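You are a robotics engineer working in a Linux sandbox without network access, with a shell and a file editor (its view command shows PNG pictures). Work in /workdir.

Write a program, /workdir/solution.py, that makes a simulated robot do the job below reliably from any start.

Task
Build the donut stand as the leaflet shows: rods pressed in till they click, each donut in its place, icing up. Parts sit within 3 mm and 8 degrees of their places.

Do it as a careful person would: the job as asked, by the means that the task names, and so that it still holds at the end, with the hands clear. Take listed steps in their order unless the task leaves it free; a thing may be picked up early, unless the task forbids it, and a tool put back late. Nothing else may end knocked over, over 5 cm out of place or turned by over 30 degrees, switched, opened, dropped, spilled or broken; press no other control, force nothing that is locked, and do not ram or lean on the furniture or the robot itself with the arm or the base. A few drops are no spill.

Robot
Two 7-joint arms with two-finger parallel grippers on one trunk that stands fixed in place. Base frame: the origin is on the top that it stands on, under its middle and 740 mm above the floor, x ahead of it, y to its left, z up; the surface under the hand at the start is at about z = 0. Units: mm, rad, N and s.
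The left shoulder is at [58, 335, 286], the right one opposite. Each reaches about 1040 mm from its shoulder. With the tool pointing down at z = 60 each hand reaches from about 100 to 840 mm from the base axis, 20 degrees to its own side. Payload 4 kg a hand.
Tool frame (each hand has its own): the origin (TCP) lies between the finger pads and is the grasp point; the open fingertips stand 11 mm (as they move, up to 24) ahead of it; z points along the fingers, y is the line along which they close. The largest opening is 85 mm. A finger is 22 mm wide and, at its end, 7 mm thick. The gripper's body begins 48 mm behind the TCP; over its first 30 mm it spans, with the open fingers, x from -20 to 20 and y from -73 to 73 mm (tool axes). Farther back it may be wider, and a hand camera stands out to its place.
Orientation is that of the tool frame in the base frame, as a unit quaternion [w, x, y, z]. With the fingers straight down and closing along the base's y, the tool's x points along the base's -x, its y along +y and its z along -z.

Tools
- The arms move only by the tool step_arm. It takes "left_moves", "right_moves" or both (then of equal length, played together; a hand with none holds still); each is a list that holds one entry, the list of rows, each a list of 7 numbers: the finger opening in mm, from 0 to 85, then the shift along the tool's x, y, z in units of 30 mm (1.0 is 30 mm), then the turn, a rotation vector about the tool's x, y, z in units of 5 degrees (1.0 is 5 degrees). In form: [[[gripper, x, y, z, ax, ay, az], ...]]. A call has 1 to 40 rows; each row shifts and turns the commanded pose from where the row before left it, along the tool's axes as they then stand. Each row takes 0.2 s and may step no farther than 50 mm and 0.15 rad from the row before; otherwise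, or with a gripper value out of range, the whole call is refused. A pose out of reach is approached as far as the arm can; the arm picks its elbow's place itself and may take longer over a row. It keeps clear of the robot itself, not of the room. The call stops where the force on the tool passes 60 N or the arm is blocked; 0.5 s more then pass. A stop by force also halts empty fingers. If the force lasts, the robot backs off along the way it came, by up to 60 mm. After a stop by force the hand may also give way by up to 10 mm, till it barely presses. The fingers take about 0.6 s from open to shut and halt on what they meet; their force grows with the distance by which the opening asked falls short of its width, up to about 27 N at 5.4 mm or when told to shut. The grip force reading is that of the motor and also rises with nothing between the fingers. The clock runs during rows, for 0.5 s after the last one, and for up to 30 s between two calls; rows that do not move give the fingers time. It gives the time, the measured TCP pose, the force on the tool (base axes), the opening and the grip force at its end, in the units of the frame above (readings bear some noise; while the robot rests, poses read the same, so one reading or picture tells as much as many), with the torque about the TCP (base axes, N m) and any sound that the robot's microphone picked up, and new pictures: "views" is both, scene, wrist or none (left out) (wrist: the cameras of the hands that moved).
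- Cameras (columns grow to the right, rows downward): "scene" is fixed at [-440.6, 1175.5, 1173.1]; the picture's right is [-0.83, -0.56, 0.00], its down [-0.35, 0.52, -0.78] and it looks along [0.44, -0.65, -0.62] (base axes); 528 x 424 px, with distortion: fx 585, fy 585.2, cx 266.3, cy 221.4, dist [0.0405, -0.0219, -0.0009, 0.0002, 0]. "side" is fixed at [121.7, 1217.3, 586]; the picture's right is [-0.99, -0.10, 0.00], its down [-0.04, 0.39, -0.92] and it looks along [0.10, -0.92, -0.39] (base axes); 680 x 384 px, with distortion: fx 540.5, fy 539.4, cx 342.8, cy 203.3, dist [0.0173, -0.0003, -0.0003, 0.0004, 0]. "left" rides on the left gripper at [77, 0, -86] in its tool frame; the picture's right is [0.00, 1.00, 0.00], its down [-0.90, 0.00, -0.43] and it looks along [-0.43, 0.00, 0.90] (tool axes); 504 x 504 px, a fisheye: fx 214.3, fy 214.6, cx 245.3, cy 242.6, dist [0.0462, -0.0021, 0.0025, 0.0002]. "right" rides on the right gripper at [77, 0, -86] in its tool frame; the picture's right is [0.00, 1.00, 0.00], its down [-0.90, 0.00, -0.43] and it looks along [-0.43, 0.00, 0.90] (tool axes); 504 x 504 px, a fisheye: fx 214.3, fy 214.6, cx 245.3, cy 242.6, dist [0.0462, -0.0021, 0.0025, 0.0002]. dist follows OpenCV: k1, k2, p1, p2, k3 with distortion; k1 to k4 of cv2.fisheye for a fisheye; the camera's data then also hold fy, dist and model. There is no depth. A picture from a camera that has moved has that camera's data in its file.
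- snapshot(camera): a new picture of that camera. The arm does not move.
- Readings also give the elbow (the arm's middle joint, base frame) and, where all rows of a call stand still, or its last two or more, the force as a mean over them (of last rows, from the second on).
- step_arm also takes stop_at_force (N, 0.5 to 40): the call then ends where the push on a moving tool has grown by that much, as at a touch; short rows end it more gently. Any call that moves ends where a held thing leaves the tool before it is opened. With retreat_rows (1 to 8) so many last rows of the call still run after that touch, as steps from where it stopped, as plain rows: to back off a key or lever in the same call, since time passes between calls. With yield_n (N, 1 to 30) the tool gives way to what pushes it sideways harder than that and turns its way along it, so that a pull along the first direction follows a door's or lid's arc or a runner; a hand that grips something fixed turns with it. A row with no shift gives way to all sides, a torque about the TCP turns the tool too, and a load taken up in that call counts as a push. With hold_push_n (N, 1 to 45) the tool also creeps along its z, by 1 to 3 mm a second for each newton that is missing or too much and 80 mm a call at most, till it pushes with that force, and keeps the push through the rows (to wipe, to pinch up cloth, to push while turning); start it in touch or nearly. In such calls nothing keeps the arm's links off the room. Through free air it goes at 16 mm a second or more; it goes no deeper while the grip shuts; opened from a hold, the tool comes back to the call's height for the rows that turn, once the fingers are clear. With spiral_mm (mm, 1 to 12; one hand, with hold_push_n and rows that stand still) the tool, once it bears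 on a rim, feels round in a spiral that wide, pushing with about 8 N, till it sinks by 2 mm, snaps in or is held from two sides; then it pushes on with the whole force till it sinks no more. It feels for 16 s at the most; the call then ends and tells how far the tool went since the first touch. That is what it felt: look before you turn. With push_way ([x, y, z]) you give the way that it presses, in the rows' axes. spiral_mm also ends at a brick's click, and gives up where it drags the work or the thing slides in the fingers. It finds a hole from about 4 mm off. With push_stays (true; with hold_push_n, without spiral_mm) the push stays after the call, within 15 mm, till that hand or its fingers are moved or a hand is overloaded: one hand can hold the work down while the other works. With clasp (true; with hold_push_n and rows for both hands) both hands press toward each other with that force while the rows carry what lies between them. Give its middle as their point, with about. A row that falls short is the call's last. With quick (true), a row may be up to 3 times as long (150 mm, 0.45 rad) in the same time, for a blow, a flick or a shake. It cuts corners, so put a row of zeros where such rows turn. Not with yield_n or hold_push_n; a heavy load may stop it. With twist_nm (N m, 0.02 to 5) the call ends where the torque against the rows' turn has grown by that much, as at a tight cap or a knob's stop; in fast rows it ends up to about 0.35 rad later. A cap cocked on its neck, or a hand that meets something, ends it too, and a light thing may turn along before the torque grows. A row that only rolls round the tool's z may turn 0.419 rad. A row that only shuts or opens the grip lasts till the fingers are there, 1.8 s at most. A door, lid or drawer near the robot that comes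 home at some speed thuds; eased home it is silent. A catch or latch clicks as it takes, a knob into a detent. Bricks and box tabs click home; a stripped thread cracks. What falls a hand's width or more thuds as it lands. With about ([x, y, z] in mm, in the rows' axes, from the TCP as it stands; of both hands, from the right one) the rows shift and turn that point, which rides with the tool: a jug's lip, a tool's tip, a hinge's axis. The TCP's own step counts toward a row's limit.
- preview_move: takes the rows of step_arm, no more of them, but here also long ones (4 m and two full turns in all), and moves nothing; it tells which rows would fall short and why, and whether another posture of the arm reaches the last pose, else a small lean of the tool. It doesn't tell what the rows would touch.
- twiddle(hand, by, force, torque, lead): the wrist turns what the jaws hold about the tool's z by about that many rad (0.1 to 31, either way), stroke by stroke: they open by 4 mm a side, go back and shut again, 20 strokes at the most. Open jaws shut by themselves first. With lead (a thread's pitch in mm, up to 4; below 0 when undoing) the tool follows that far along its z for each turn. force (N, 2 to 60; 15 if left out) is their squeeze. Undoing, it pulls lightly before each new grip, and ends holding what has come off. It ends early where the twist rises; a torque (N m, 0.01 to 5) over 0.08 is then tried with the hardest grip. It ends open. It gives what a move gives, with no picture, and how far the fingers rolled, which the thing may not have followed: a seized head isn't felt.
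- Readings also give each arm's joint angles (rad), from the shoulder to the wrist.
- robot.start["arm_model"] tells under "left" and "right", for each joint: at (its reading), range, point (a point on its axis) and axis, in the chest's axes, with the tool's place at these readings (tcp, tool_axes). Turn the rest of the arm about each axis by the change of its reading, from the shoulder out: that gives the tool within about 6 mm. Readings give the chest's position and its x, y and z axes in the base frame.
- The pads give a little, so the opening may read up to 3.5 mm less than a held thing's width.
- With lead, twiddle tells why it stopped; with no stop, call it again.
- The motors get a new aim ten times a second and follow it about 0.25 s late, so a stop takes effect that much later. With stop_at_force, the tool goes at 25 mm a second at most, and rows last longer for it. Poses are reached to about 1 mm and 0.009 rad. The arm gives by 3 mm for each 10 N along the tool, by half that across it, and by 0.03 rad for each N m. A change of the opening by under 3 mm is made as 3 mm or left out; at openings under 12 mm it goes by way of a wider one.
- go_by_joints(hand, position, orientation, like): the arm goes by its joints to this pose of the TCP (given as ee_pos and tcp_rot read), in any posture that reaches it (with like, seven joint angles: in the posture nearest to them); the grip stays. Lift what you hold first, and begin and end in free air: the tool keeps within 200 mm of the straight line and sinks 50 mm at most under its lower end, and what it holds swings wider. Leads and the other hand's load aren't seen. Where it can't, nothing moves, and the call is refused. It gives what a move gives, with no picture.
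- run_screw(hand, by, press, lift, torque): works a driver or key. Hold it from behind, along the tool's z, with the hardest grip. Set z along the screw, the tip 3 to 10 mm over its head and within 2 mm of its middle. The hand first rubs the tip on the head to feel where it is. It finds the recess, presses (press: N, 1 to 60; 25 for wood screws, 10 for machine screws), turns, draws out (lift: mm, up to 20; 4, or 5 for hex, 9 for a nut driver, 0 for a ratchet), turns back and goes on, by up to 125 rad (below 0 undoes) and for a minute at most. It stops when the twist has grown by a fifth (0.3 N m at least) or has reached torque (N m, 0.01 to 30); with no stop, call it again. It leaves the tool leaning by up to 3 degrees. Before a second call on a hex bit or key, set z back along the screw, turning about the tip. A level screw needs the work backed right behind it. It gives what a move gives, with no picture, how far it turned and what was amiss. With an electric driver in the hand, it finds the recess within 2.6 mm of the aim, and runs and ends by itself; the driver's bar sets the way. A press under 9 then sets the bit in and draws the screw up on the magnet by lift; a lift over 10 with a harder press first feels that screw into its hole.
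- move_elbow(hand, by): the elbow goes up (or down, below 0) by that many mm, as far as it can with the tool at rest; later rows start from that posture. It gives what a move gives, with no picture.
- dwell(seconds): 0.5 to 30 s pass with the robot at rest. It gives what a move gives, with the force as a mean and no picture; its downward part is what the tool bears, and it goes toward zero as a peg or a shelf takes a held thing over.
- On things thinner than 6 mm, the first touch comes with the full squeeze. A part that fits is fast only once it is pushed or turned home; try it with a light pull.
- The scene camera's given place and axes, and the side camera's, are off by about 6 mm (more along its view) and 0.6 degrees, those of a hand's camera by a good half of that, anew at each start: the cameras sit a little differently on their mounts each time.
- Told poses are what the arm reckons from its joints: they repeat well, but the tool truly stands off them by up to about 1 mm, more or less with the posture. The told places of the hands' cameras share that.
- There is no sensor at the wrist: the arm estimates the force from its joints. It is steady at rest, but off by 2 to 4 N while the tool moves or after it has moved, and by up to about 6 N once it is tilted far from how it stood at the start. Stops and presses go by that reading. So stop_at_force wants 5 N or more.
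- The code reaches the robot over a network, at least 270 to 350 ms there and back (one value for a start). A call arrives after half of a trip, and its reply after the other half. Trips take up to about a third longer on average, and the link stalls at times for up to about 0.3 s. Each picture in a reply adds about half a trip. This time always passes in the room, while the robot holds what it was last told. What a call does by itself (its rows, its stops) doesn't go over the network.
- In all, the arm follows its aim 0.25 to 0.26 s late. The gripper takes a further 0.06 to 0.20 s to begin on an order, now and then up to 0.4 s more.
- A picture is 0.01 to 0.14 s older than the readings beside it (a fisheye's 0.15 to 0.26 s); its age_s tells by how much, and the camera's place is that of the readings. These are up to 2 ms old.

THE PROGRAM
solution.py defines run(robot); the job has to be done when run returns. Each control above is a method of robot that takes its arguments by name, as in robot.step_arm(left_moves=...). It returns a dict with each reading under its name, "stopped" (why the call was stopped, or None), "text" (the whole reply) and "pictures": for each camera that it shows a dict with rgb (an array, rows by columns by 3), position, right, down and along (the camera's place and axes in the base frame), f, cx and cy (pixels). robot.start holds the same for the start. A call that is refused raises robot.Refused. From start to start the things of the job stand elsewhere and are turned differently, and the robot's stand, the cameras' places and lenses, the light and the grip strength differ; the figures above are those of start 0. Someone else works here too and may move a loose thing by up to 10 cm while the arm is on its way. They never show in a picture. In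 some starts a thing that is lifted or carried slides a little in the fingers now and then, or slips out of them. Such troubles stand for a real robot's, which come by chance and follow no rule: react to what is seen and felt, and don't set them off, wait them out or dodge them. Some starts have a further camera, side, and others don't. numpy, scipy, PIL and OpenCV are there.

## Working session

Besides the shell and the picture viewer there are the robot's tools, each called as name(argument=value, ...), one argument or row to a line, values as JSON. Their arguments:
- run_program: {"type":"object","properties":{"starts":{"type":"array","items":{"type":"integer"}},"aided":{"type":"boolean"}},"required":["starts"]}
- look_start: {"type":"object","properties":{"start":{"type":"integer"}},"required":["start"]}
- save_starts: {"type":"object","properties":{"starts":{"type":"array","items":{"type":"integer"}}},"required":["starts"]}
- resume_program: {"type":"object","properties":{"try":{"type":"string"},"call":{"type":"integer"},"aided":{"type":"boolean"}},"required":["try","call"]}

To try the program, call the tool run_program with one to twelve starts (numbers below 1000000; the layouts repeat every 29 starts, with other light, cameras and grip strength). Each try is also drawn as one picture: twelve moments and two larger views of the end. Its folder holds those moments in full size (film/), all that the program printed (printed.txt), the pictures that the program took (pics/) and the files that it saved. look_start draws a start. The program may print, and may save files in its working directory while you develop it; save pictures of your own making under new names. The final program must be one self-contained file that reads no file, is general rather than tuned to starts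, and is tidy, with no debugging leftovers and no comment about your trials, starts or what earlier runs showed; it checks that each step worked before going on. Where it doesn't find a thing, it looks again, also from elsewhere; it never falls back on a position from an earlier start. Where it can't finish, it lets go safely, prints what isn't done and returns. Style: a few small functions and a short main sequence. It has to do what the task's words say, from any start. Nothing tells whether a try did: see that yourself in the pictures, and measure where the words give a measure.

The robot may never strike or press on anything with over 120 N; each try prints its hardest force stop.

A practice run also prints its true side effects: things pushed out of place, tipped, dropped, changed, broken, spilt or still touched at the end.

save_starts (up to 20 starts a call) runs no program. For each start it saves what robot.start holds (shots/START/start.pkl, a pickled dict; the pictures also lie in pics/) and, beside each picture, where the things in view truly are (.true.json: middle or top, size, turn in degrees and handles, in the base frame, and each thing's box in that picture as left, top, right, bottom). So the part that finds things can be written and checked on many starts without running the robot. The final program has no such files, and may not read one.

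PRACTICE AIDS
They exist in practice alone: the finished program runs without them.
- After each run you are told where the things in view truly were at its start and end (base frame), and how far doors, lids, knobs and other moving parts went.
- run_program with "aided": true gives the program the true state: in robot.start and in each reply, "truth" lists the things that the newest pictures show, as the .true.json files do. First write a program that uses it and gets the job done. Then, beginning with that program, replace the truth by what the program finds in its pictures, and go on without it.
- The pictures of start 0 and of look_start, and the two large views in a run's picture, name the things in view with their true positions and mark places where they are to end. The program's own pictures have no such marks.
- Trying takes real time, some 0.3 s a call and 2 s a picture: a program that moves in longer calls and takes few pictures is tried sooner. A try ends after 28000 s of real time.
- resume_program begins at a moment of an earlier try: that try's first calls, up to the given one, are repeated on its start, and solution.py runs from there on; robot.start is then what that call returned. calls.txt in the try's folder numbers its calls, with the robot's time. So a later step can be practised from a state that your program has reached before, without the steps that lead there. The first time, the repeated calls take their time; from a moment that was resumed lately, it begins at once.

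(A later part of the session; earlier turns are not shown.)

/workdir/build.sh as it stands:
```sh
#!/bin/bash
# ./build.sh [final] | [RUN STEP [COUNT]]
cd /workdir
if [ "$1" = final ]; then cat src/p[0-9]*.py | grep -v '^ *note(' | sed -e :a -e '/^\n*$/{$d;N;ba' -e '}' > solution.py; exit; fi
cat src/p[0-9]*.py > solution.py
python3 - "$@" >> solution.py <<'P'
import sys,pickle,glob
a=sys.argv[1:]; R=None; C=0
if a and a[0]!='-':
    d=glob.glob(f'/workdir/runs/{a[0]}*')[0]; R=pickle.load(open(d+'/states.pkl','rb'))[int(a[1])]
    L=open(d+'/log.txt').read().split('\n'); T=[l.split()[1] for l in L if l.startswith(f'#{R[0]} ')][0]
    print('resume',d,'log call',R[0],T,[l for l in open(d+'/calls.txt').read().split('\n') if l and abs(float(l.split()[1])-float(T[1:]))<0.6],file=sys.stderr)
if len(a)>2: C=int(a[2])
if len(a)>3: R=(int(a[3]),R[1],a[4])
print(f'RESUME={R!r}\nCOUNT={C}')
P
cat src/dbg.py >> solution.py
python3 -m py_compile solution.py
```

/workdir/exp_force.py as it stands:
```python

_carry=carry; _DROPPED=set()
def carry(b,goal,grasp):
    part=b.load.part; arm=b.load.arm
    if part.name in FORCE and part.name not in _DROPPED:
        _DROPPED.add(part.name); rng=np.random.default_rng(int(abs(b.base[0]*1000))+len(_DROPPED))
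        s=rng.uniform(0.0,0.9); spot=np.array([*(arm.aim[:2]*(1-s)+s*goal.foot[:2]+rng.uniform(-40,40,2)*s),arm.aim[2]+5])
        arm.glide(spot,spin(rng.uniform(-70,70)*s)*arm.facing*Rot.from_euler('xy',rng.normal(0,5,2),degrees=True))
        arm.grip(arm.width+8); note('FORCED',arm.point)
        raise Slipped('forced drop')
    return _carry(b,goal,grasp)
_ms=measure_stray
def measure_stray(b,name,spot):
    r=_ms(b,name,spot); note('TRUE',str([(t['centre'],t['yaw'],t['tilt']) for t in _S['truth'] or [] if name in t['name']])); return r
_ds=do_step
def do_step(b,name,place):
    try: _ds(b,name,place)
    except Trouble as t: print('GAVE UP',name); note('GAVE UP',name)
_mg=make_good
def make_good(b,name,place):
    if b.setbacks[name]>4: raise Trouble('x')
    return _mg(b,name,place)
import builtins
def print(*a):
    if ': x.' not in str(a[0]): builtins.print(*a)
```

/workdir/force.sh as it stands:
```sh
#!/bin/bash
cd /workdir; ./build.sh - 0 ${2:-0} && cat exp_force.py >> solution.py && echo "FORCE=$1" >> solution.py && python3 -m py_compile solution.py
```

```bash
cd /workdir && cat src/p8*.py
```

```text
# ---------------------------------------------------------------- taking a part


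@dataclass
class Load:
    """A part in a hand, and the heading from which it was taken; its foot lies at inside, in the tool frame."""
    arm: Arm
    part: Part
    grasp: Grasp
    heading: float
    inside: np.ndarray

    def foot(self):
        return self.arm.point + self.arm.turn.apply(self.inside)

    def found_at(self, foot):
        self.inside = self.arm.turn.inv().apply(foot - self.arm.point)

    def bring(self, foot, stride=40, **feel):
        """Moves the foot to a point, from where the readings put it now."""
        return self.arm.move(self.arm.aim + foot - self.foot(), stride, **feel)

    def sightings(self):
        """Where a donut shows between the fingers."""
        if self.part.kind != 'donut':
            return []
        return [place for _, place in spot_rings(self.arm.look(), self.part.name, self.foot() + 21 * UP, 10)]

    def is_there(self):
        """A donut is held so lightly that it may be seen where it is not felt."""
        return self.arm.holds() or bool(self.sightings())


def ways_to(bench, part, holds, blocks):
    """Ways to get the fingers to a part, as cost, side, part, grasp and approach; little room costs."""
    return [(way.cost + hold.cost + 0.5 * (side != bench.busy), side, part, hold, way)
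            for side, hold in itertools.product(SIGN, holds) for heading in hold.headings_at(part)
            if (way := approach(side, part, hold, heading, blocks))]


def options(bench, goal):
    """Ways to a part that suits the goal, by which the hand also has room to set it there."""
    parts, found = [part for part in bench.loose if part.name == goal.name], []
    if parts and parts[0].lying and goal.kind == 'rod':
        return ways_to(bench, parts[0], grasps(parts[0]), bench.blocks(parts[0]))
    for side, grasp in itertools.product(SIGN, grasps(parts[0]) if parts else []):
        settings = setting(bench, side, parts[0], goal, grasp)
        cost = grasp.cost + 0.3 * (side != bench.busy) + 0.5 * bench.setbacks[goal.name, side, grasp.pitch]
        for part in parts if settings else []:
            blocks, headings = bench.blocks(part), grasp.headings_at(part)
            for way in filter(None, (approach(side, part, grasp, heading, blocks) for heading in headings)):
                onward = min(s.cost + turning_cost(part, way.heading, s.heading) for s in settings)
                found.append((cost + way.cost + onward, side, part, grasp, way))
    return [choice for choice in found if choice[0] < np.inf]


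def measure_lean(picture, rod):
    """A rod that has been handled may lean in its hole."""
    score, top = spot_rod_end(picture, rod.along(1), True)
    note('lean', score, top - rod.along(1))
    if score < 0.5 or apart(top, rod.foot) > rod.height / 6.5:
        raise Trouble('it does not stand where it was sought')
    if apart(top, rod.foot) > 3:
        pivot = rod.foot + 8 * UP
        rod.axis = unit(top - pivot)
        rod.foot = pivot - 8 * rod.axis


def measure_ring(picture, part, reach):
    """Where a disc or donut is, within reach of where it is thought to be."""
    found = spot_rings(picture, part.name, part.foot + UP * min(part.height, 21), reach)
    if not found:
        raise Trouble('it is not where it should be')
    guess = Part(part.name, np.array([*found[0][1][:2], part.foot[2]]))
    pose, share = fit(picture, [(outline(guess, picture), None, 1)], [*guess.foot[:2], 0, guess.foot[2]],
                      [2, 2, 0.01, 0.3], (4, 2))
    note('ring', found[0][0], guess.foot - part.foot, pose[[0, 1, 3]] - part.foot, share)
    return np.array([*pose[:2], part.foot[2]]) if share > 0.4 else guess.foot


def reach_round(arm, part, low, up):
    """Lowers the open fingers round the part; beside one that lies they feel for the ground. Gives their place."""
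    arm.move(low + 55 * up)
    arm.move(low + 40 * up)
    if not arm.move(arm.aim + low + 8 * part.lying * up - arm.point, 10, stop_at_force=7):
        raise Trouble('the fingers met something')
    if part.lying:
        low = low if arm.sink(15) else arm.point + 1.2 * UP
        arm.move(low)
    return low


def shut_gently(arm):
    """Shuts on a donut no farther than it takes to feel it."""
    for opening in (49, 47.5, 46):
        arm.grip(opening + 9, opening + 6, opening + 3, opening)
        felt = np.mean([arm.rest() for _ in range(4)])
        note('felt', opening, arm.width, felt)
        if felt > 0.7:
            break


def close_on(bench, arm, part, grasp, way):
    """Shuts the fingers on the part and lifts it."""
    (low, turn), up = grasp.pose(part, way.heading), UP if part.lying else part.axis
    arm.face(turn)
    low = reach_round(arm, part, low, up)
    if part.is_ring and apart(measure_ring(bench.look(arm, part), part, 15), part.foot) > 4:
        raise Trouble('it is not between the fingers')
    if part.kind == 'donut':
        shut_gently(arm)
    else:
        arm.grip(0)
        arm.rest()
    note('grip', arm.width, arm.squeeze, arm.point - low)
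    if not arm.holds() or not -12 < arm.width - grasp.width < 3:
        arm.grip(grasp.opening)
        raise Trouble('the fingers missed it')
    foot = low - (turn * attitude(0, grasp.pitch).inv()).apply(grasp.offset)
    arm.load = Load(arm, part, grasp, way.heading, arm.turn.inv().apply(foot - arm.point) * [1, 0, 1])
    bench.loose.remove(part)
    arm.move(low + 25 * up, 8)
    arm.move(arm.aim + way.clear - way.low - 25 * UP)
    arm.move(way.top)


def go_over(bench, choices):
    """Brings an open hand over a part by the cheapest choice that the arm can do; gives arm, part, grasp and way."""
    for _, side, part, grasp, way in sorted(choices, key=lambda choice: choice[0])[:6]:
        note('take', part.name, side, grasp.pitch, grasp.width, way.heading, way.cost)
        arm = bench.use(side)
        arm.grip(grasp.opening)
        if way.reached_by(arm):
            return arm, part, grasp, way
    raise Trouble('it is not to be seen, or no hand has room at it')


def present(arm, inside, heading, pitch):
    """Takes a hand to its own side of the robot's front, to pass a level rod; gives where it is to go from there."""
    aside = np.array([0.0, SIGN[arm.side], 0.0])
    turn = Rot.from_euler('x', -90 * aside[1], degrees=True) * attitude(heading, pitch)
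    point = np.array([430.0, 0.0, 310.0]) - turn.apply(inside)
    if not arm.jump(point + 90 * aside, turn, [point - 70 * aside]):
        raise Trouble('the hands do not get together')
    return point


def change_hands(bench, grasp, inside):
    """The other hand shuts on the rod; then the first lets go and draws back."""
    rod, giver, taker = bench.load.part, bench.load.arm, bench.arms[OTHER[bench.busy]]
    taker.grip(0)
    taker.rest()
    note('passed', taker.width, taker.squeeze, taker.force, giver.force)
    if not taker.holds():
        raise Trouble('the other hand missed it')
    taker.load, bench.busy = Load(taker, bench.in_rack(rod.name), grasp, 0, inside), taker.side
    giver.grip(40)
    giver.move(giver.aim - 80 * giver.facing.apply(UP))
    taker.move(taker.aim + [0, 100 * SIGN[taker.side], 0])
    giver.park()
    taker.face(attitude(180))


def hand_over(bench):
    """Passes a rod to the other hand, which feels for its free end and takes it there, crosswise to the first."""
    load, giver, taker = bench.load, bench.load.arm, bench.arms[OTHER[bench.busy]]
    taker.grip(0)
    out, ready = np.array([0.0, SIGN[taker.side], 0.0]), present(taker, 50 * UP, 180, 0)
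    giver.move(present(giver, load.inside, out[1] * (-90 if load.grasp.pitch > 0 else 90), load.grasp.pitch))
    taker.move(ready)
    if taker.move(ready - 55 * out, CREEP, stop_at_force=TOUCH):
        raise Trouble('its end is not felt')
    pads = giver.point + giver.turn.apply([[x, 0, fingertip(8)] for x in (-11, 11)])
    touch, depth = taker.point, min(40, ((taker.point - pads) @ out).min() - fingertip(0) - 4)
    note('felt end', (touch - load.foot()) @ out - 24, depth)
    taker.move(touch + 4 * out)
    taker.grip(30)
    taker.move(touch - depth * out, 10, stop_at_force=TOUCH)
    grasp = end_grasp(load.part, depth)
    change_hands(bench, grasp, grasp.offset)


def turn_round(bench, rod):
    """Draws a rod out of its bush; the other hand takes it by the middle, and hands it back the other way round."""
    bench.update(rod)
    close_on(bench, *go_over(bench, ways_to(bench, rod, [end_grasp(rod, 28)], bench.blocks(rod))))
    load, taker, half = bench.load, bench.arms[OTHER[bench.busy]], rod.height / 2
    taker.grip(36)
    ready = present(taker, 10 * UP, 90 * SIGN[taker.side], 90)
    load.arm.move(present(load.arm, load.inside - half * UP, 180, 0))
    taker.move(ready, 10, stop_at_force=TOUCH)
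    change_hands(bench, Grasp(-90, np.array([-10, 0, half]), 8, 30), np.array([-half, 0, 10]))
    hand_over(bench)


def take(bench, goal):
    """Picks up a part for a goal; a rod that lies is passed on, till a hand that can set it holds it by its end."""
    arm, part, grasp, way = go_over(bench, options(bench, goal))
    arm.move(way.low + 70 * UP)
    if part.is_ring:
        part.foot = measure_ring(bench.look(arm, part), part, 25)
    elif part.racked and not bench.measure('rack', bench.look(arm)):
        raise Trouble('the rack is not where it was')
    if part.kind == 'rod' and not part.lying and bench.setbacks[part.name]:
        measure_lean(arm.look(), part)
    close_on(bench, arm, part, grasp, way)
    if part.kind == 'rod' and part.lying:
        hand_over(bench)
        if all(way.cost > 0.8 for way in setting(bench, bench.busy, bench.load.part, goal, bench.load.grasp)):
            hand_over(bench)


# ---------------------------------------------------------------- setting a part

# where to try for a hole, in turn, with x along the hand's heading
TRIES = sorted(np.vstack([[0, 0, 0], field(-2.6, 2.6, -2.6, 2.6, 1.29)]), key=lambda p: np.hypot(p[0], 1.3 * p[1]))[:22]


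def touch_down(load, spot):
    """Touches a rod down on a level spot, to learn how far it stands out of the fingers."""
    load.bring(spot + 28 * UP)
    if load.bring(spot - 10 * UP, CREEP, stop_at_force=TOUCH):
        raise Trouble('the rod does not touch down')
    note('touch', load.foot() - spot, load.arm.force)
    load.found_at(np.array([*load.foot()[:2], spot[2]]))
    load.bring(spot + 4 * UP)


def measure_foot(load):
    """Looks at a held rod's foot against the white base."""
    picture, (x, y, z) = load.arm.look(), load.foot()
    pose, share = fit(picture, [(outline(Part(load.part.name, load.foot()), picture), BLUE, 1)], [x, y, 0, z],
                      [2, 2, 0.01, 0.01], (4, 2))
    note('foot', spin(-heading_of(load.arm.turn)).apply(pose[[0, 1, 3]] - [x, y, z]), share)
    if share > 0.5:
        load.found_at(pose[[0, 1, 3]])


def thread(load, mouth, depth, above=12):
    """Lowers the foot through the mouth; where it lands on the rim, lifts it and tries a little aside.

    Tells whether it then came to bear on something, short of the depth."""
    arm = load.arm
    for offset in TRIES:
        spot = mouth + spin(heading_of(arm.facing)).apply(offset)
        load.bring(spot + above * UP)
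        free = load.bring(spot - 5 * UP, CREEP, stop_at_force=TOUCH) and arm.sink(depth - 5)
        sunk = mouth[2] - load.foot()[2]
        note('tried', offset, spin(-heading_of(arm.facing)).apply(load.foot() - mouth), depth, arm.force)
        if free or sunk > 6:
            return not free
        above = 4 - sunk
        arm.move(arm.aim + 4 * UP)
    raise Trouble('it does not go in')


def release(load):
    load.arm.grip(load.grasp.opening)
    load.arm.move(load.arm.aim + 15 * UP, 8)


def set_rod(bench, goal, way, mouth):
    """Presses it down till it clicks; if that takes much, it slides up in the fingers till the palm bears on it."""
    load, arm = bench.load, bench.load.arm
    touch_down(load, mouth + arm.facing.apply([0, 15, 0]))
    measure_foot(load)
    arm.clicks = 0
    thread(load, mouth, BASE_TOP - SEAT + 3, above=4)
    if not arm.clicks and load.foot()[2] > SEAT + 3.5:
        raise Trouble('it jams in the bush')
    while not arm.clicks and arm.force[2] < 50 and arm.point[2] + 48 > goal.height:
        arm.move(arm.aim - 3 * UP)
    note('pressed', arm.point, arm.force)
    arm.move(arm.point)


def set_ring(bench, goal, way, mouth):
    """Leads it down its rod."""
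    load, arm = bench.load, bench.load.arm
    ahead = spin(heading_of(arm.turn)).apply([1, 0, 0])
    for place in load.sightings()[:1]:
        note('sighted', (place - load.foot()) @ ahead)
        load.found_at(load.foot() + 0.5 * ((place - load.foot()) @ ahead) * ahead)
    level = (way.low - load.grasp.offset)[2] + (0.5 if goal.kind == 'disc' else 1.5)
    thread(load, mouth, mouth[2] - level)
    for _ in range(3):
        if load.foot()[2] > level + 4:
            note('bound', load.foot()[2] - level, arm.force)
            arm.sink(arm.aim[2] - arm.point[2] + load.foot()[2] - level)


def set_on(bench, goal, way, mouth):
    """Lowers a finial onto its rod, or the sign into the slot, till it rests."""
    if not thread(bench.load, mouth, mouth[2] - goal.foot[2] + 5):
        raise Trouble('it does not come to rest in its place')


def is_felt(bench, part):
    """Whether a pinch finds the sign, or a finial's flat figure, which it also turns true to the base."""
    flat, pinches = part, grasps(part)
    if part.kind == 'finial':
        flat = Part(part.name, part.foot + spin(part.yaw).apply([0, -6.7, 0]), part.yaw,
                    Rot.from_euler('xz', [-FIGURE_LEAN, part.yaw], degrees=True).apply(UP))
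        pinches = [Grasp(p, tip_offset(p, 3, 48), 3, 34, (0, 180), abs(p) / 50) for p in FINIAL_PITCHES]
    arm, _, pinch, way = go_over(bench, ways_to(bench, flat, pinches, bench.blocks(part)))
    if not arm.move(way.low, 10, stop_at_force=7):
        raise Trouble('the fingers met something')
    arm.grip(0)
    note('pinch', arm.width, arm.squeeze, arm.force)
    there = max(0.8, pinch.width - 4) < arm.width < pinch.width + 6
    arm.grip(pinch.opening)
    way.leave(arm)
    return there


def carry(bench, goal, grasp):
    """Brings the load above its goal; gives the way by which it is to go down."""
    load = bench.load
    ways = setting(bench, load.arm.side, load.part, goal, grasp)
    costs = [way.cost + turning_cost(load.part, load.heading, way.heading) for way in ways]
    for k in np.argsort(costs)[:5]:
        note('set', ways[k].heading, costs[k])
        if costs[k] < np.inf and ways[k].reached_by(load.arm):
            return ways[k]
    raise Trouble('its place is out of reach')


def build_in(bench, place):
    """Carries the load to its place, measures the base once more, and sets it there."""
    load, goal = bench.load, bench.goal(bench.load.part.name, place)
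    arm, way = load.arm, carry(bench, goal, load.grasp)
    level = max((part.along(1)[2] for part in bench.pile(goal.foot)), default=BASE_TOP)
    load.bring(np.array([*goal.foot[:2], level + (55 if level == BASE_TOP else 35)]))
    bench.measure('base', bench.look(arm).behind([Part(goal.name, load.foot(), goal.yaw)]))
    goal = bench.goal(goal.name, place)
    arm.face(load.grasp.pose(goal, way.heading)[1])
    setter = set_ring if goal.is_ring else set_rod if goal.kind == 'rod' else set_on
    try:
        setter(bench, goal, way, np.array([*goal.foot[:2], level]))
    except Slipped:
        if goal.kind == 'rod':
            raise
        print(f'The {goal.name} slipped as it was set down.')
    release(load)
    check(bench, goal, arm, way)


def is_seen(picture, ring, below):
    """Whether a ring shows in its place; as white icing may glare, it is enough if it hides the ring below."""
    def shows(part):
        return bool(spot_rings(picture, part.name, part.foot + min(part.height, 21) * UP, 8))

    return shows(ring) or (below.is_ring and not shows(below))


def check(bench, part, arm, way):
    """Counts the part as built in, if a ring is then seen in its place, a rod has clicked, or the others are felt."""
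    arm.move(np.array([*arm.aim[:2], way.clear[2]]))
    pile = bench.pile(part.foot)
    bench.built.append(part)
    bench.measure('base', bench.look(arm), least=3)
    seen = part.is_ring and is_seen(arm.look(), part, pile[-1])
    way.leave(arm)
    if not (seen if part.is_ring else arm.clicks if part.kind == 'rod' else is_felt(bench, part)):
        bench.built.remove(part)
        raise Silent('it did not click') if part.kind == 'rod' else Trouble('it is not in its place')
```

```bash
cd /workdir && cat src/p9*.py src/dbg.py
```

```text
# ---------------------------------------------------------------- making mishaps good


def put_down(bench, goal):
    """Sets the load down on level ground; gives the hand's heading."""
    load = bench.load
    way = carry(bench, goal, load.grasp)
    load.arm.sink(way.clear[2] - way.low[2] + 6)
    release(load)
    way.leave(load.arm)
    return way.heading


def stand_back(bench):
    """Sets the load down in its place in the rack, or a ring where it lay."""
    load, name = bench.load, bench.load.part.name
    home = bench.in_rack(name) if load.part.home else load.part
    way = carry(bench, home, load.grasp)
    if home.home:
        load.bring(home.foot + 60 * UP)
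        bench.measure('rack', bench.look(load.arm))
        home = bench.in_rack(name)
    if home.kind == 'rod':
        touch_down(load, at(bench.rack, [home.home[0] + 16, home.home[1], RACK_TOP]))
    thread(load, home.foot + 12 * UP, 17 if home.home else 12, above=16)
    release(load)
    way.leave(load.arm)


def free_hand(bench):
    """Gets the working hand empty and above everything; a load that can't go back is let go where it touches down."""
    arm = bench.arms[bench.busy]
    bench.mishap = arm.point
    try:
        bench.arms[OTHER[arm.side]].park()
        arm.rise()
        if arm.load:
            bench.setbacks[arm.load.part.name, arm.side, arm.load.grasp.pitch] += 1
            put_down(bench, arm.load.part) if arm.load.part.lying else stand_back(bench)
    except Trouble as trouble:
        print(f'Freeing the hand: {trouble}.')
        note('TROUBLE again', trouble)
        if arm.load:
            arm.sink(arm.load.foot()[2])
            release(arm.load)
        arm.rise()


def look_again(bench, name):
    """Finds the loose parts anew, and the base and the rack if they have been moved; gives the pictures."""
    for pictures in look_over(bench, bench.setbacks[name] // 2):
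        for which, frame in (('base', bench.base), ('rack', bench.rack)):
            bench.measure(which, min(pictures, key=lambda picture: apart(picture.pose()[0], frame)), least=5)
        if take_stock(bench, pictures):
            break
    return pictures


def views_of(bench, spot, offsets):
    """Pictures from above a spot, with the camera aside by each of the offsets."""
    def plan(side, yaw, height):
        turn = attitude(yaw)
        points = [spot + offset - turn.apply([77, 0, height]) for offset in offsets]
        gap = min(gap_at(point, turn, 85, bench.blocks()) for point in points)
        return min(best_posture(side, points, turn)[1], (gap - 25) / 50) - height / 1000, side, turn, points

    plans = [max((plan(side, yaw, height) for yaw in ALL_ROUND for height in (115, 165, 230)), key=lambda p: p[0])
             for side in SIGN]
    for _, side, turn, points in sorted(plans, key=lambda p: -p[0] - SIGN[p[1]] * spot[1] / 1000):
        arm = bench.use(side)
        if arm.jump(aloft(side, points[0], turn, 290), turn, points):
            pictures = [arm.look() for point in points if arm.move(point)]
            arm.rise()
            return pictures
    raise Trouble('no hand gets above it')


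def measure_stray(bench, name, spot):
    """The part as it lies about a spot, or a finial or the sign as it stands there; None if it is not there."""
    others, home, spot = bench.parts_but(name), bench.in_rack(name), np.array([*spot[:2], 20])
    views = [view.behind(others) for view in views_of(bench, spot, circle(90, 4))]
    score, middle, turn = climb(views, name, climb(views, name, spot, 16)[1], 2)
    axis, yaw = turn.apply(UP), bearing_of(turn.apply([1, 0, 0]))
    note('stray', name, score, middle, axis, yaw)
    if score < 0.15 or (home.kind == 'rod' and abs(axis[2]) > 0.75):
        return None
    if axis[2] < 0.75:
        return Part(name, middle - (11 if home.kind == 'finial' else home.height / 2) * axis, bearing_of(axis), axis)
    if apart(middle, home.foot) < 6 and (name == 'sign' or np.cos(np.radians(yaw - home.yaw)) > 0.97):
        return home
    return Part(name, np.array([*middle[:2], bench.floor(middle)]), yaw)


def find_stray(bench, pictures, name):
    """Looks for a part that may have fallen, and works it free; a finial or the sign is also stood up."""
    now = [picture.behind(bench.parts_but(name)) for picture in pictures]
    spots = spot_strays(now, bench.first_pictures, name, bench.mishap)[:2]
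    part = next(filter(None, (measure_stray(bench, name, spot) for spot in spots)), None)
    for turn in range(5):
        if not part or not part.lying:
            return part
        bench.update(part)
        is_stuck = turn == 0 and np.linalg.norm(bench.mishap - part.along(0.5)) < 50
        if part.kind == 'rod' and not is_stuck and options(bench, part):
            return part
        goal = part.kind != 'rod' and not is_stuck and resting_place(bench, name)
        part = shift(bench, goal) if goal else drag_clear(bench, part)
        if part.lying or part.kind == 'finial':
            part = measure_stray(bench, name, part.along(0.2 if part.kind == 'finial' else 0.5))
    raise Trouble('it does not come free')


def resting_place(bench, name):
    """Where a part that lies can be stood up, or failing that laid down with room round it; the tray hides the sign."""
    spots = [*at(bench.rack, [[x, 45, RACK_TOP] for x in (-37, 37)]), *(bench.tray[::2] if name != 'sign' else [])]
    laid = [Part(name, spot + HALF_THICKNESS[KIT[name][0]] * UP, yaw, spin(yaw).apply([1, 0, 0]))
            for spot in spots for yaw in (bench.rack[2], bench.rack[2] + 180)]
    for goals in ([Part(name, spot) for spot in spots], laid):
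        if costs := [(choice[0], k) for k, goal in enumerate(goals) for choice in options(bench, goal)]:
            return goals[min(costs)[1]]
    return None


def shift(bench, goal):
    """Takes a part that lies and sets it down as the goal; gives it as it should be now."""
    take(bench, goal)
    if goal.lying:
        put_down(bench, goal)
        return goal
    bench.load.grasp.slack = 34  # wide enough to let a figure out
    return Part(goal.name, goal.foot, put_down(bench, goal) + 90)


def drag_clear(bench, part):
    """Sets the shut fingertips on a part that lies too cramped to be taken, and draws it toward open ground."""
    blocks, body = bench.blocks(part), np.array([part.along(share) for share in (0, 0.5, 1)])
    pull = max(circle(45, 16), key=lambda pull: sum(min(40, clearance(body + s * pull, blocks)) for s in (0.3, 0.6, 1)))
    back = Part(part.name, part.along(0.17 if part.kind == 'finial' else 0.5) + HALF_THICKNESS[part.kind] * UP)
    tips = [Grasp(p, tip_offset(p, 0, 0), 0, 0, cost=abs(p) / 40) for p in (0, -15, 15, -30, 30)]
    arm, *_, way = go_over(bench, ways_to(bench, back, tips, blocks))
    if not arm.sink(way.clear[2] - way.low[2] + 8):
        arm.move(arm.point - 2 * UP)
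        note('drag', pull, arm.force, arm.point - way.low)
        arm.move(arm.aim + pull, 4, stop_at_force=12)
    way.leave(arm)
    return Part(part.name, part.foot + 0.7 * pull, part.yaw, part.axis)


def turn_over(bench, donut):
    """Stands a donut on its rim on the tray, takes a new hold with the hand more upright, and tips it on from there."""
    def headings(spot):
        return [way.heading for way in setting(bench, arm.side, donut, spot, upright)]

    take(bench, donut)
    load, arm, pitch = bench.load, bench.load.arm, bench.load.grasp.pitch
    middle = load.inside + attitude(0, pitch).inv().apply(donut.height / 2 * UP)
    leaning, upright = (Grasp(p, [22, 0, 27] - attitude(0, p).apply(middle), donut.width, 13) for p in (pitch + 90, pitch + 52))
    free = [Part(donut.name, spot) for spot in bench.tray if all(apart(spot, part.foot) > 70 for part in bench.loose)]
    spot = max(free or [donut], key=lambda spot: len(headings(spot)))
    leaning.headings = headings(spot)
    way = carry(bench, spot, leaning)
    arm.move(way.low, 10)
    if not arm.rows_through([upright.pose(spot, way.heading)]):
        raise Trouble('there is no room to turn it over')
    arm.grip(leaning.opening)
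    arm.glide(*upright.pose(spot, way.heading))
    shut_gently(arm)
    arm.move(arm.aim + 8 * UP)
    arm.glide(way.low + 8 * UP, way.turn)
    arm.move(way.low + 3 * UP)
    release(load)
    way.leave(arm)


def make_good(bench, name, place):
    """Looks again after a mishap. A part that has not strayed is sought in the rack, a rod also loose in its bush."""
    pictures = look_again(bench, name)
    for donut in [part for part in bench.loose if part.name == 'dough'][:1]:
        turn_over(bench, donut)
        look_again(bench, name)
    kind, *_, home = KIT[name]
    if home:
        in_bush = kind == 'rod' and bench.setbacks[name] % 2 == 0
        bench.update(find_stray(bench, pictures, name) or (bench.goal(name, place) if in_bush else bench.in_rack(name)))


# ---------------------------------------------------------------- the job


def do_step(bench, name, place):
    """Builds one part in; after a mishap it frees the hand, looks again and begins anew."""
    last = None
    for _ in range(10):
        try:
            if isinstance(last, Silent):
                turn_round(bench, bench.goal(name, place))
            else:
                if last:
                    make_good(bench, name, place)
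                take(bench, bench.goal(name, place))
            return build_in(bench, place)
        except Trouble as trouble:
            last = trouble
            print(f'The {name} ({place}): {trouble}.')
            note('TROUBLE', trouble)
            bench.setbacks[name] += 1
            free_hand(bench)
    raise Trouble(f'the {name} could not be built in')


def run(robot):
    bench = Bench(robot)
    try:
        survey(bench)
        for name, place in STEPS:
            do_step(bench, name, place)
    except Trouble as trouble:
        print(f'Stopped: {trouble}. Not done:', ', '.join(f'{n} ({p})' for n, p in STEPS[len(bench.built):]))
    else:
        print('The donut stand is built.')
    for arm in bench.arms.values():
        arm.park()




import pickle as _pk, traceback as _tb
_LOG=open('log.txt','w'); _DATA=[]; _S={'n':0,'t':0,'bench':None}
_SKIP=('chest','ee_pos','tcp_rot','wrist_force','ft_torque','gripper_width','finger_force','time_s','elbow','joint angles','joints allow','mean force')
def _f(a):
    if isinstance(a,(np.ndarray,list,tuple)): return '['+' '.join(_f(x) for x in a)+']'
    return f'{a:.2f}' if isinstance(a,(float,np.floating)) else str(a)
def _r(v): return ' '.join(f'{x:.1f}' for x in v)
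def note(*a): _LOG.write(f"#{_S['n']} t{_S['t']:.0f} "+' '.join(_f(x) for x in a)+'\n'); _LOG.flush()
class _Spy:
    def __init__(s,r): s.r=r; s.start=r.start; s.Refused=r.Refused
    def __getattr__(s,k):
        def call(**kw):
            try: rep=getattr(s.r,k)(**kw)
            except s.Refused as e: _S['n']+=1; note('REFUSED',k,e); raise
            _S['n']+=1; _S['t']=rep.get('time_s',_S['t']); _S['truth']=rep.get('truth')
            if k!='snapshot':
                x=' | '.join(l.split('; the comm')[0] for l in rep['text'].split('\n') if l.strip() and not any(q in l for q in _SKIP))
                side=kw.get('hand') or ('left' if 'left_moves' in kw else 'right' if 'right_moves' in kw else _S['bench'].busy)
                if k!='preview_move': note(' .',k[:4],side[0],_r(rep[side+'_ee_pos']),'F',_r(rep[side+'_wrist_force']),'w',rep[side+'_gripper_width'],rep[side+'_finger_force'],_r(rep[side+'_joint angles'])+' e%.0f'%rep[side+'_elbow'][2],x[:400])
                else: note(' . preview',x[:200])
            return rep
        return call
_look=Arm.look
def _spy_look(arm):
    p=_look(arm); b=_S['bench']
    _DATA.append(dict(n=_S['n'],side=arm.side,pic=p.shot,point=arm.point,turn=arm.turn.as_quat(),width=arm.width,mounting=arm.mounting.copy(),truth=_S['truth'],base=b.base,rack=b.rack,
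        loose=[(q.name,q.foot.copy(),q.yaw) for q in b.loose],built=[(q.name,q.foot.copy(),q.yaw) for q in b.built],step=_S.get('step')))
    note('picture',len(_DATA)-1)
    return p
Arm.look=_spy_look
_init=Bench.__init__
def _spy_init(b,r): _init(b,r); _S['bench']=b
Bench.__init__=_spy_init
_STATES={}
def _state(b):
    P=lambda ps:[(q.name,q.foot.tolist(),float(q.yaw)) for q in ps]
    return dict(arms={k:(a.aim.tolist(),a.facing.as_quat().tolist(),float(a.opening),a.mounting.tolist()) for k,a in b.arms.items()},
        base=b.base.tolist(),rack=b.rack.tolist(),busy=b.busy,loose=P(b.loose),built=P(b.built),fences=[tuple(map(float,f)) for f in b.fences],tray=[t.tolist() for t in b.tray])
_do=do_step
_FIRST=len(RESUME[1]['built']) if RESUME else 0
def do_step(b,name,place):
    k=_S['k']=_S.get('k',-1)+1
    if k<_FIRST or COUNT and k>=_FIRST+COUNT: return
    _S['step']=(name,place); _STATES[len(b.built)]=(_S['n'],_state(b)); _pk.dump(_STATES,open('states.pkl','wb'))
    note('STEP',len(b.built),name,place)
    if RESUME and len(RESUME)>2 and k==_FIRST:
        for a in b.arms.values(): a.aim,a.facing,a.opening=a.point,a.turn,float(np.clip(a.width,0,85))
        b.busy=RESUME[2]; b.setbacks[name]+=1
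        try: free_hand(b); make_good(b,name,place)
        except Trouble as t: note('TROUBLE',t); free_hand(b)
    return _do(b,name,place)
if RESUME:
    _S['n']=RESUME[0]
    def survey(b):
        st=RESUME[1]
        for k,(aim,q,o,m) in st['arms'].items():
            a=b.arms[k]; a.aim,a.facing,a.opening=np.array(aim),Rot.from_quat(q),o; a.mounting[:]=m
        b.base,b.rack,b.busy,b.fences=np.array(st['base']),np.array(st['rack']),st['busy'],st['fences']
        b.tray=[np.array(t) for t in st.get('tray',[])]
        b.loose,b.built=([Part(n,np.array(f),y) for n,f,y in st[k]] for k in ('loose','built'))
_run=run
def run(robot):
    try: _run(_Spy(robot))
    except Exception: print(_tb.format_exc()[-900:])
    finally: _pk.dump(_DATA,open('data.pkl','wb'))
```

```bash
cd /workdir && cp -r src src_v10pre && ./force.sh "('medium rod','long rod','short rod')" 3 && echo ok && tail -5 solution.py | cut -c1-150
```

```text
ok
    return _mg(b,name,place)
import builtins
def print(*a):
    if ': x.' not in str(a[0]): builtins.print(*a)
FORCE=('medium rod','long rod','short rod')
```

run_program(
  starts=[119,120,121,122],
  aided=true,
)

```text
start 119: the program ran to its end; ended at 1169 s after 482 calls; force stops 0; side effects: none; picture: runs/054_start119/film.png
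truly, at the start (base frame, mm): marble base middle [277.0, -353.0, 12.0], turned -87.0 degrees; oak disc middle [262.0, -557.0, 26.0], turned -90.0 degrees; strawberry ring donut middle [320.0, 14.0, 18.0], turned -129.0 degrees; vanilla ring donut middle [399.0, 14.0, 18.0], turned -82.0 degrees; chocolate ring donut middle [241.0, 14.0, 18.0], turned -35.0 degrees; horseshoe finial middle [192.0, -563.0, 52.0], turned -90.0 degrees; oak disc middle [263.0, -632.0, 26.0], turned -90.0 degrees; chocolate ring donut middle [241.0, -65.0, 18.0], turned 153.0 degrees; strawberry ring donut middle [320.0, -65.0, 18.0], turned -160.0 degrees; vanilla ring donut middle [399.0, -65.0, 18.0], turned -113.0 degrees; strawberry ring donut middle [320.0, -144.0, 18.0], turned -66.0 degrees; trophy finial middle [193.0, -633.0, 51.0], turned -90.0 degrees; oak disc middle [263.0, -707.0, 26.0], turned -90.0 degrees; vanilla ring donut middle [399.0, -144.0, 18.0], turned 122.0 degrees; chocolate ring donut middle [241.0, -144.0, 18.0], turned 169.0 degrees; rose finial middle [193.0, -703.0, 51.0], turned -90.0 degrees
truly, at the end (base frame, mm): marble base middle [277.0, -353.0, 12.0], turned -87.0 degrees; oak disc middle [262.0, -557.0, 26.0], turned -90.0 degrees; strawberry ring donut middle [320.0, 14.0, 18.0], turned -129.0 degrees; vanilla ring donut middle [399.0, 14.0, 18.0], turned -82.0 degrees; chocolate ring donut middle [241.0, 14.0, 18.0], turned -35.0 degrees; horseshoe finial middle [192.0, -563.0, 52.0], turned -90.0 degrees; oak disc middle [263.0, -632.0, 26.0], turned -90.0 degrees; chocolate ring donut middle [241.0, -65.0, 18.0], turned 153.0 degrees; strawberry ring donut middle [320.0, -65.0, 18.0], turned -160.0 degrees; vanilla ring donut middle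 [399.0, -65.0, 18.0], turned -113.0 degrees; strawberry ring donut middle [320.0, -144.0, 18.0], turned -66.0 degrees; trophy finial middle [193.0, -633.0, 51.0], turned -90.0 degrees; oak disc middle [263.0, -707.0, 26.0], turned -90.0 degrees; vanilla ring donut middle [399.0, -144.0, 18.0], turned 122.0 degrees; chocolate ring donut middle [241.0, -144.0, 18.0], turned 169.0 degrees; rose finial middle [193.0, -703.0, 51.0], turned -90.0 degrees
The medium rod (left): forced drop.
The medium rod (left): it does not stand where it was sought.
The medium rod (left): it does not stand where it was sought.
The medium rod (left): it does not stand where it was sought.
The medium rod (left): it does not stand where it was sought.
GAVE UP medium rod
The long rod (middle): forced drop.
The long rod (middle): it does not stand where it was sought.
The long rod (middle): it does not stand where it was sought.
The long rod (middle): it does not stand where it was sought.
The long rod (middle): it does not stand where it was sought.
GAVE UP long rod
The short rod (right): forced drop.
The short rod (right): it does not stand where it was sought.
The short rod (right): it does not stand where it was sought.
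The short rod (right): it does not stand where it was sought.
The short rod (right): it does not stand where it was sought.
GAVE UP short rod
The donut stand is built.

start 120: the program ran to its end; ended at 1073 s after 477 calls; force stops 0; side effects: none; picture: runs/054_start120/film.png
truly, at the start (base frame, mm): marble base middle [233.0, -538.0, 12.0], turned 19.0 degrees; oak disc middle [317.0, -778.0, 26.0], turned -119.0 degrees; strawberry ring donut middle [303.0, -199.0, 18.0], turned -124.0 degrees; vanilla ring donut middle [381.0, -191.0, 18.0], turned -77.0 degrees; chocolate ring donut middle [224.0, -206.0, 18.0], turned -30.0 degrees; horseshoe finial middle [253.0, -749.0, 52.0], turned -119.0 degrees; oak disc middle [281.0, -844.0, 26.0], turned -119.0 degrees; chocolate ring donut middle [231.0, -285.0, 18.0], turned 158.0 degrees; strawberry ring donut middle [310.0, -277.0, 18.0], turned -155.0 degrees; vanilla ring donut middle [388.0, -270.0, 18.0], turned -108.0 degrees; strawberry ring donut middle [317.0, -356.0, 18.0], turned -61.0 degrees; trophy finial middle [220.0, -810.0, 51.0], turned -119.0 degrees; oak disc middle [245.0, -910.0, 26.0], turned -119.0 degrees; vanilla ring donut middle [396.0, -349.0, 18.0], turned 127.0 degrees; chocolate ring donut middle [238.0, -363.0, 18.0], turned 174.0 degrees; rose finial middle [186.0, -872.0, 51.0], turned -119.0 degrees
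truly, at the end (base frame, mm): marble base middle [233.0, -538.0, 12.0], turned 19.0 degrees; oak disc middle [317.0, -778.0, 26.0], turned -119.0 degrees; strawberry ring donut middle [303.0, -199.0, 18.0], turned -124.0 degrees; vanilla ring donut middle [381.0, -191.0, 18.0], turned -77.0 degrees; chocolate ring donut middle [224.0, -206.0, 18.0], turned -30.0 degrees; horseshoe finial middle [211.0, -710.0, 28.0], turned -156.0 degrees; oak disc middle [281.0, -844.0, 26.0], turned -119.0 degrees; chocolate ring donut middle [231.0, -285.0, 18.0], turned 158.0 degrees; strawberry ring donut middle [310.0, -277.0, 18.0], turned -155.0 degrees; vanilla ring donut middle [388.0, -270.0, 18.0], turned -108.0 degrees; strawberry ring donut middle [317.0, -356.0, 18.0], turned -61.0 degrees; trophy finial middle [220.0, -810.0, 51.0], turned -119.0 degrees; oak disc middle [245.0, -910.0, 26.0], turned -119.0 degrees; vanilla ring donut middle [396.0, -349.0, 18.0], turned 127.0 degrees; chocolate ring donut middle [238.0, -363.0, 18.0], turned 174.0 degrees; rose finial middle [186.0, -872.0, 51.0], turned -119.0 degrees
The medium rod (left): forced drop.
The long rod (middle): forced drop.
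The short rod (right): forced drop.
The short rod (right): it did not click.
The donut stand is built.

start 121: the program ran to its end; ended at 2005 s after 844 calls; force stops 0; side effects: none; picture: runs/054_start121/film.png
truly, at the start (base frame, mm): marble base middle [236.0, -374.0, 12.0], turned 88.0 degrees; oak disc middle [271.0, -606.0, 26.0], turned -99.0 degrees; strawberry ring donut middle [242.0, 9.0, 18.0], turned -134.0 degrees; vanilla ring donut middle [321.0, 3.0, 18.0], turned -87.0 degrees; chocolate ring donut middle [163.0, 15.0, 18.0], turned -40.0 degrees; horseshoe finial middle [201.0, -599.0, 52.0], turned -99.0 degrees; oak disc middle [259.0, -680.0, 26.0], turned -99.0 degrees; chocolate ring donut middle [157.0, -64.0, 18.0], turned 148.0 degrees; strawberry ring donut middle [236.0, -70.0, 18.0], turned -165.0 degrees; vanilla ring donut middle [315.0, -76.0, 18.0], turned -118.0 degrees; strawberry ring donut middle [230.0, -149.0, 18.0], turned -71.0 degrees; trophy finial middle [189.0, -668.0, 51.0], turned -99.0 degrees; oak disc middle [247.0, -754.0, 26.0], turned -99.0 degrees; vanilla ring donut middle [308.0, -155.0, 18.0], turned 117.0 degrees; chocolate ring donut middle [151.0, -142.0, 18.0], turned 164.0 degrees; rose finial middle [178.0, -738.0, 51.0], turned -99.0 degrees
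truly, at the end (base frame, mm): marble base middle [236.0, -374.0, 12.0], turned 89.0 degrees; oak disc middle [271.0, -606.0, 26.0], turned -99.0 degrees; strawberry ring donut middle [242.0, 9.0, 18.0], turned -134.0 degrees; vanilla ring donut middle [321.0, 3.0, 18.0], turned -87.0 degrees; chocolate ring donut middle [163.0, 15.0, 18.0], turned -40.0 degrees; horseshoe finial middle [201.0, -599.0, 52.0], turned -99.0 degrees; oak disc middle [258.0, -679.0, 26.0], turned -99.0 degrees; chocolate ring donut middle [157.0, -64.0, 18.0], turned 148.0 degrees; strawberry ring donut middle [236.0, -70.0, 18.0], turned -165.0 degrees; vanilla ring donut middle [315.0, -76.0, 18.0], turned -118.0 degrees; strawberry ring donut middle [230.0, -149.0, 18.0], turned -71.0 degrees; trophy finial middle [189.0, -668.0, 51.0], turned -99.0 degrees; oak disc middle [246.0, -754.0, 26.0], turned -99.0 degrees; vanilla ring donut middle [308.0, -155.0, 18.0], turned 117.0 degrees; chocolate ring donut middle [151.0, -142.0, 18.0], turned 164.0 degrees; rose finial middle [178.0, -738.0, 51.0], turned -99.0 degrees
The medium rod (left): forced drop.
The medium rod (left): the right hand did not get to [ 217. -469.   70.] (out of reach).
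Freeing the hand: the rod does not touch down.
The medium rod (left): it slipped out of the fingers.
The medium rod (left): the right hand did not get to [ 217. -470.   68.] (out of reach).
Freeing the hand: the rod does not touch down.
The long rod (middle): forced drop.
The long rod (middle): no hand gets above it.
The long rod (middle): no hand gets above it.
The long rod (middle): no hand gets above it.
The long rod (middle): it does not stand where it was sought.
GAVE UP long rod
The short rod (right): forced drop.
The short rod (right): its place is out of reach.
The short rod (right): it does not stand where it was sought.
The short rod (right): no hand gets above it.
The short rod (right): it does not stand where it was sought.
GAVE UP short rod
The donut stand is built.

start 122: the program ran to its end; ended at 1481 s after 582 calls; force stops 0; side effects: none; picture: runs/054_start122/film.png
truly, at the start (base frame, mm): marble base middle [193.0, 34.0, 12.0], turned -116.0 degrees; oak disc middle [314.0, -196.0, 26.0], turned -85.0 degrees; strawberry ring donut middle [304.0, 424.0, 18.0], turned -130.0 degrees; vanilla ring donut middle [383.0, 423.0, 18.0], turned -83.0 degrees; chocolate ring donut middle [225.0, 426.0, 18.0], turned -36.0 degrees; horseshoe finial middle [244.0, -207.0, 52.0], turned -85.0 degrees; oak disc middle [320.0, -271.0, 26.0], turned -85.0 degrees; chocolate ring donut middle [223.0, 347.0, 18.0], turned 152.0 degrees; strawberry ring donut middle [302.0, 345.0, 18.0], turned -161.0 degrees; vanilla ring donut middle [381.0, 344.0, 18.0], turned -114.0 degrees; strawberry ring donut middle [301.0, 266.0, 18.0], turned -67.0 degrees; trophy finial middle [250.0, -277.0, 51.0], turned -85.0 degrees; oak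 disc middle [326.0, -345.0, 26.0], turned -85.0 degrees; vanilla ring donut middle [380.0, 265.0, 18.0], turned 121.0 degrees; chocolate ring donut middle [222.0, 268.0, 18.0], turned 168.0 degrees; rose finial middle [256.0, -347.0, 51.0], turned -85.0 degrees
truly, at the end (base frame, mm): marble base middle [193.0, 34.0, 12.0], turned -116.0 degrees; oak disc middle [314.0, -196.0, 26.0], turned -85.0 degrees; strawberry ring donut middle [304.0, 424.0, 18.0], turned -130.0 degrees; vanilla ring donut middle [383.0, 423.0, 18.0], turned -83.0 degrees; chocolate ring donut middle [225.0, 426.0, 18.0], turned -36.0 degrees; horseshoe finial middle [244.0, -207.0, 52.0], turned -85.0 degrees; oak disc middle [320.0, -271.0, 26.0], turned -85.0 degrees; chocolate ring donut middle [223.0, 347.0, 18.0], turned 152.0 degrees; strawberry ring donut middle [302.0, 345.0, 18.0], turned -161.0 degrees; vanilla ring donut middle [381.0, 344.0, 18.0], turned -114.0 degrees; strawberry ring donut middle [301.0, 266.0, 18.0], turned -67.0 degrees; trophy finial middle [250.0, -277.0, 51.0], turned -85.0 degrees; oak disc middle [326.0, -345.0, 26.0], turned -85.0 degrees; vanilla ring donut middle [380.0, 265.0, 18.0], turned 121.0 degrees; chocolate ring donut middle [222.0, 268.0, 18.0], turned 168.0 degrees; rose finial middle [256.0, -347.0, 51.0], turned -85.0 degrees
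The medium rod (left): forced drop.
The long rod (middle): forced drop.
The long rod (middle): the fingers met something.
The long rod (middle): the fingers met something.
The long rod (middle): the fingers met something.
The long rod (middle): the right hand did not get to [ 220. -109.   96.] (out of reach).
GAVE UP long rod
The short rod (right): forced drop.
The short rod (right): the fingers met something.
The short rod (right): its end is not felt.
Freeing the hand: it slipped out of the fingers.
The donut stand is built.
```

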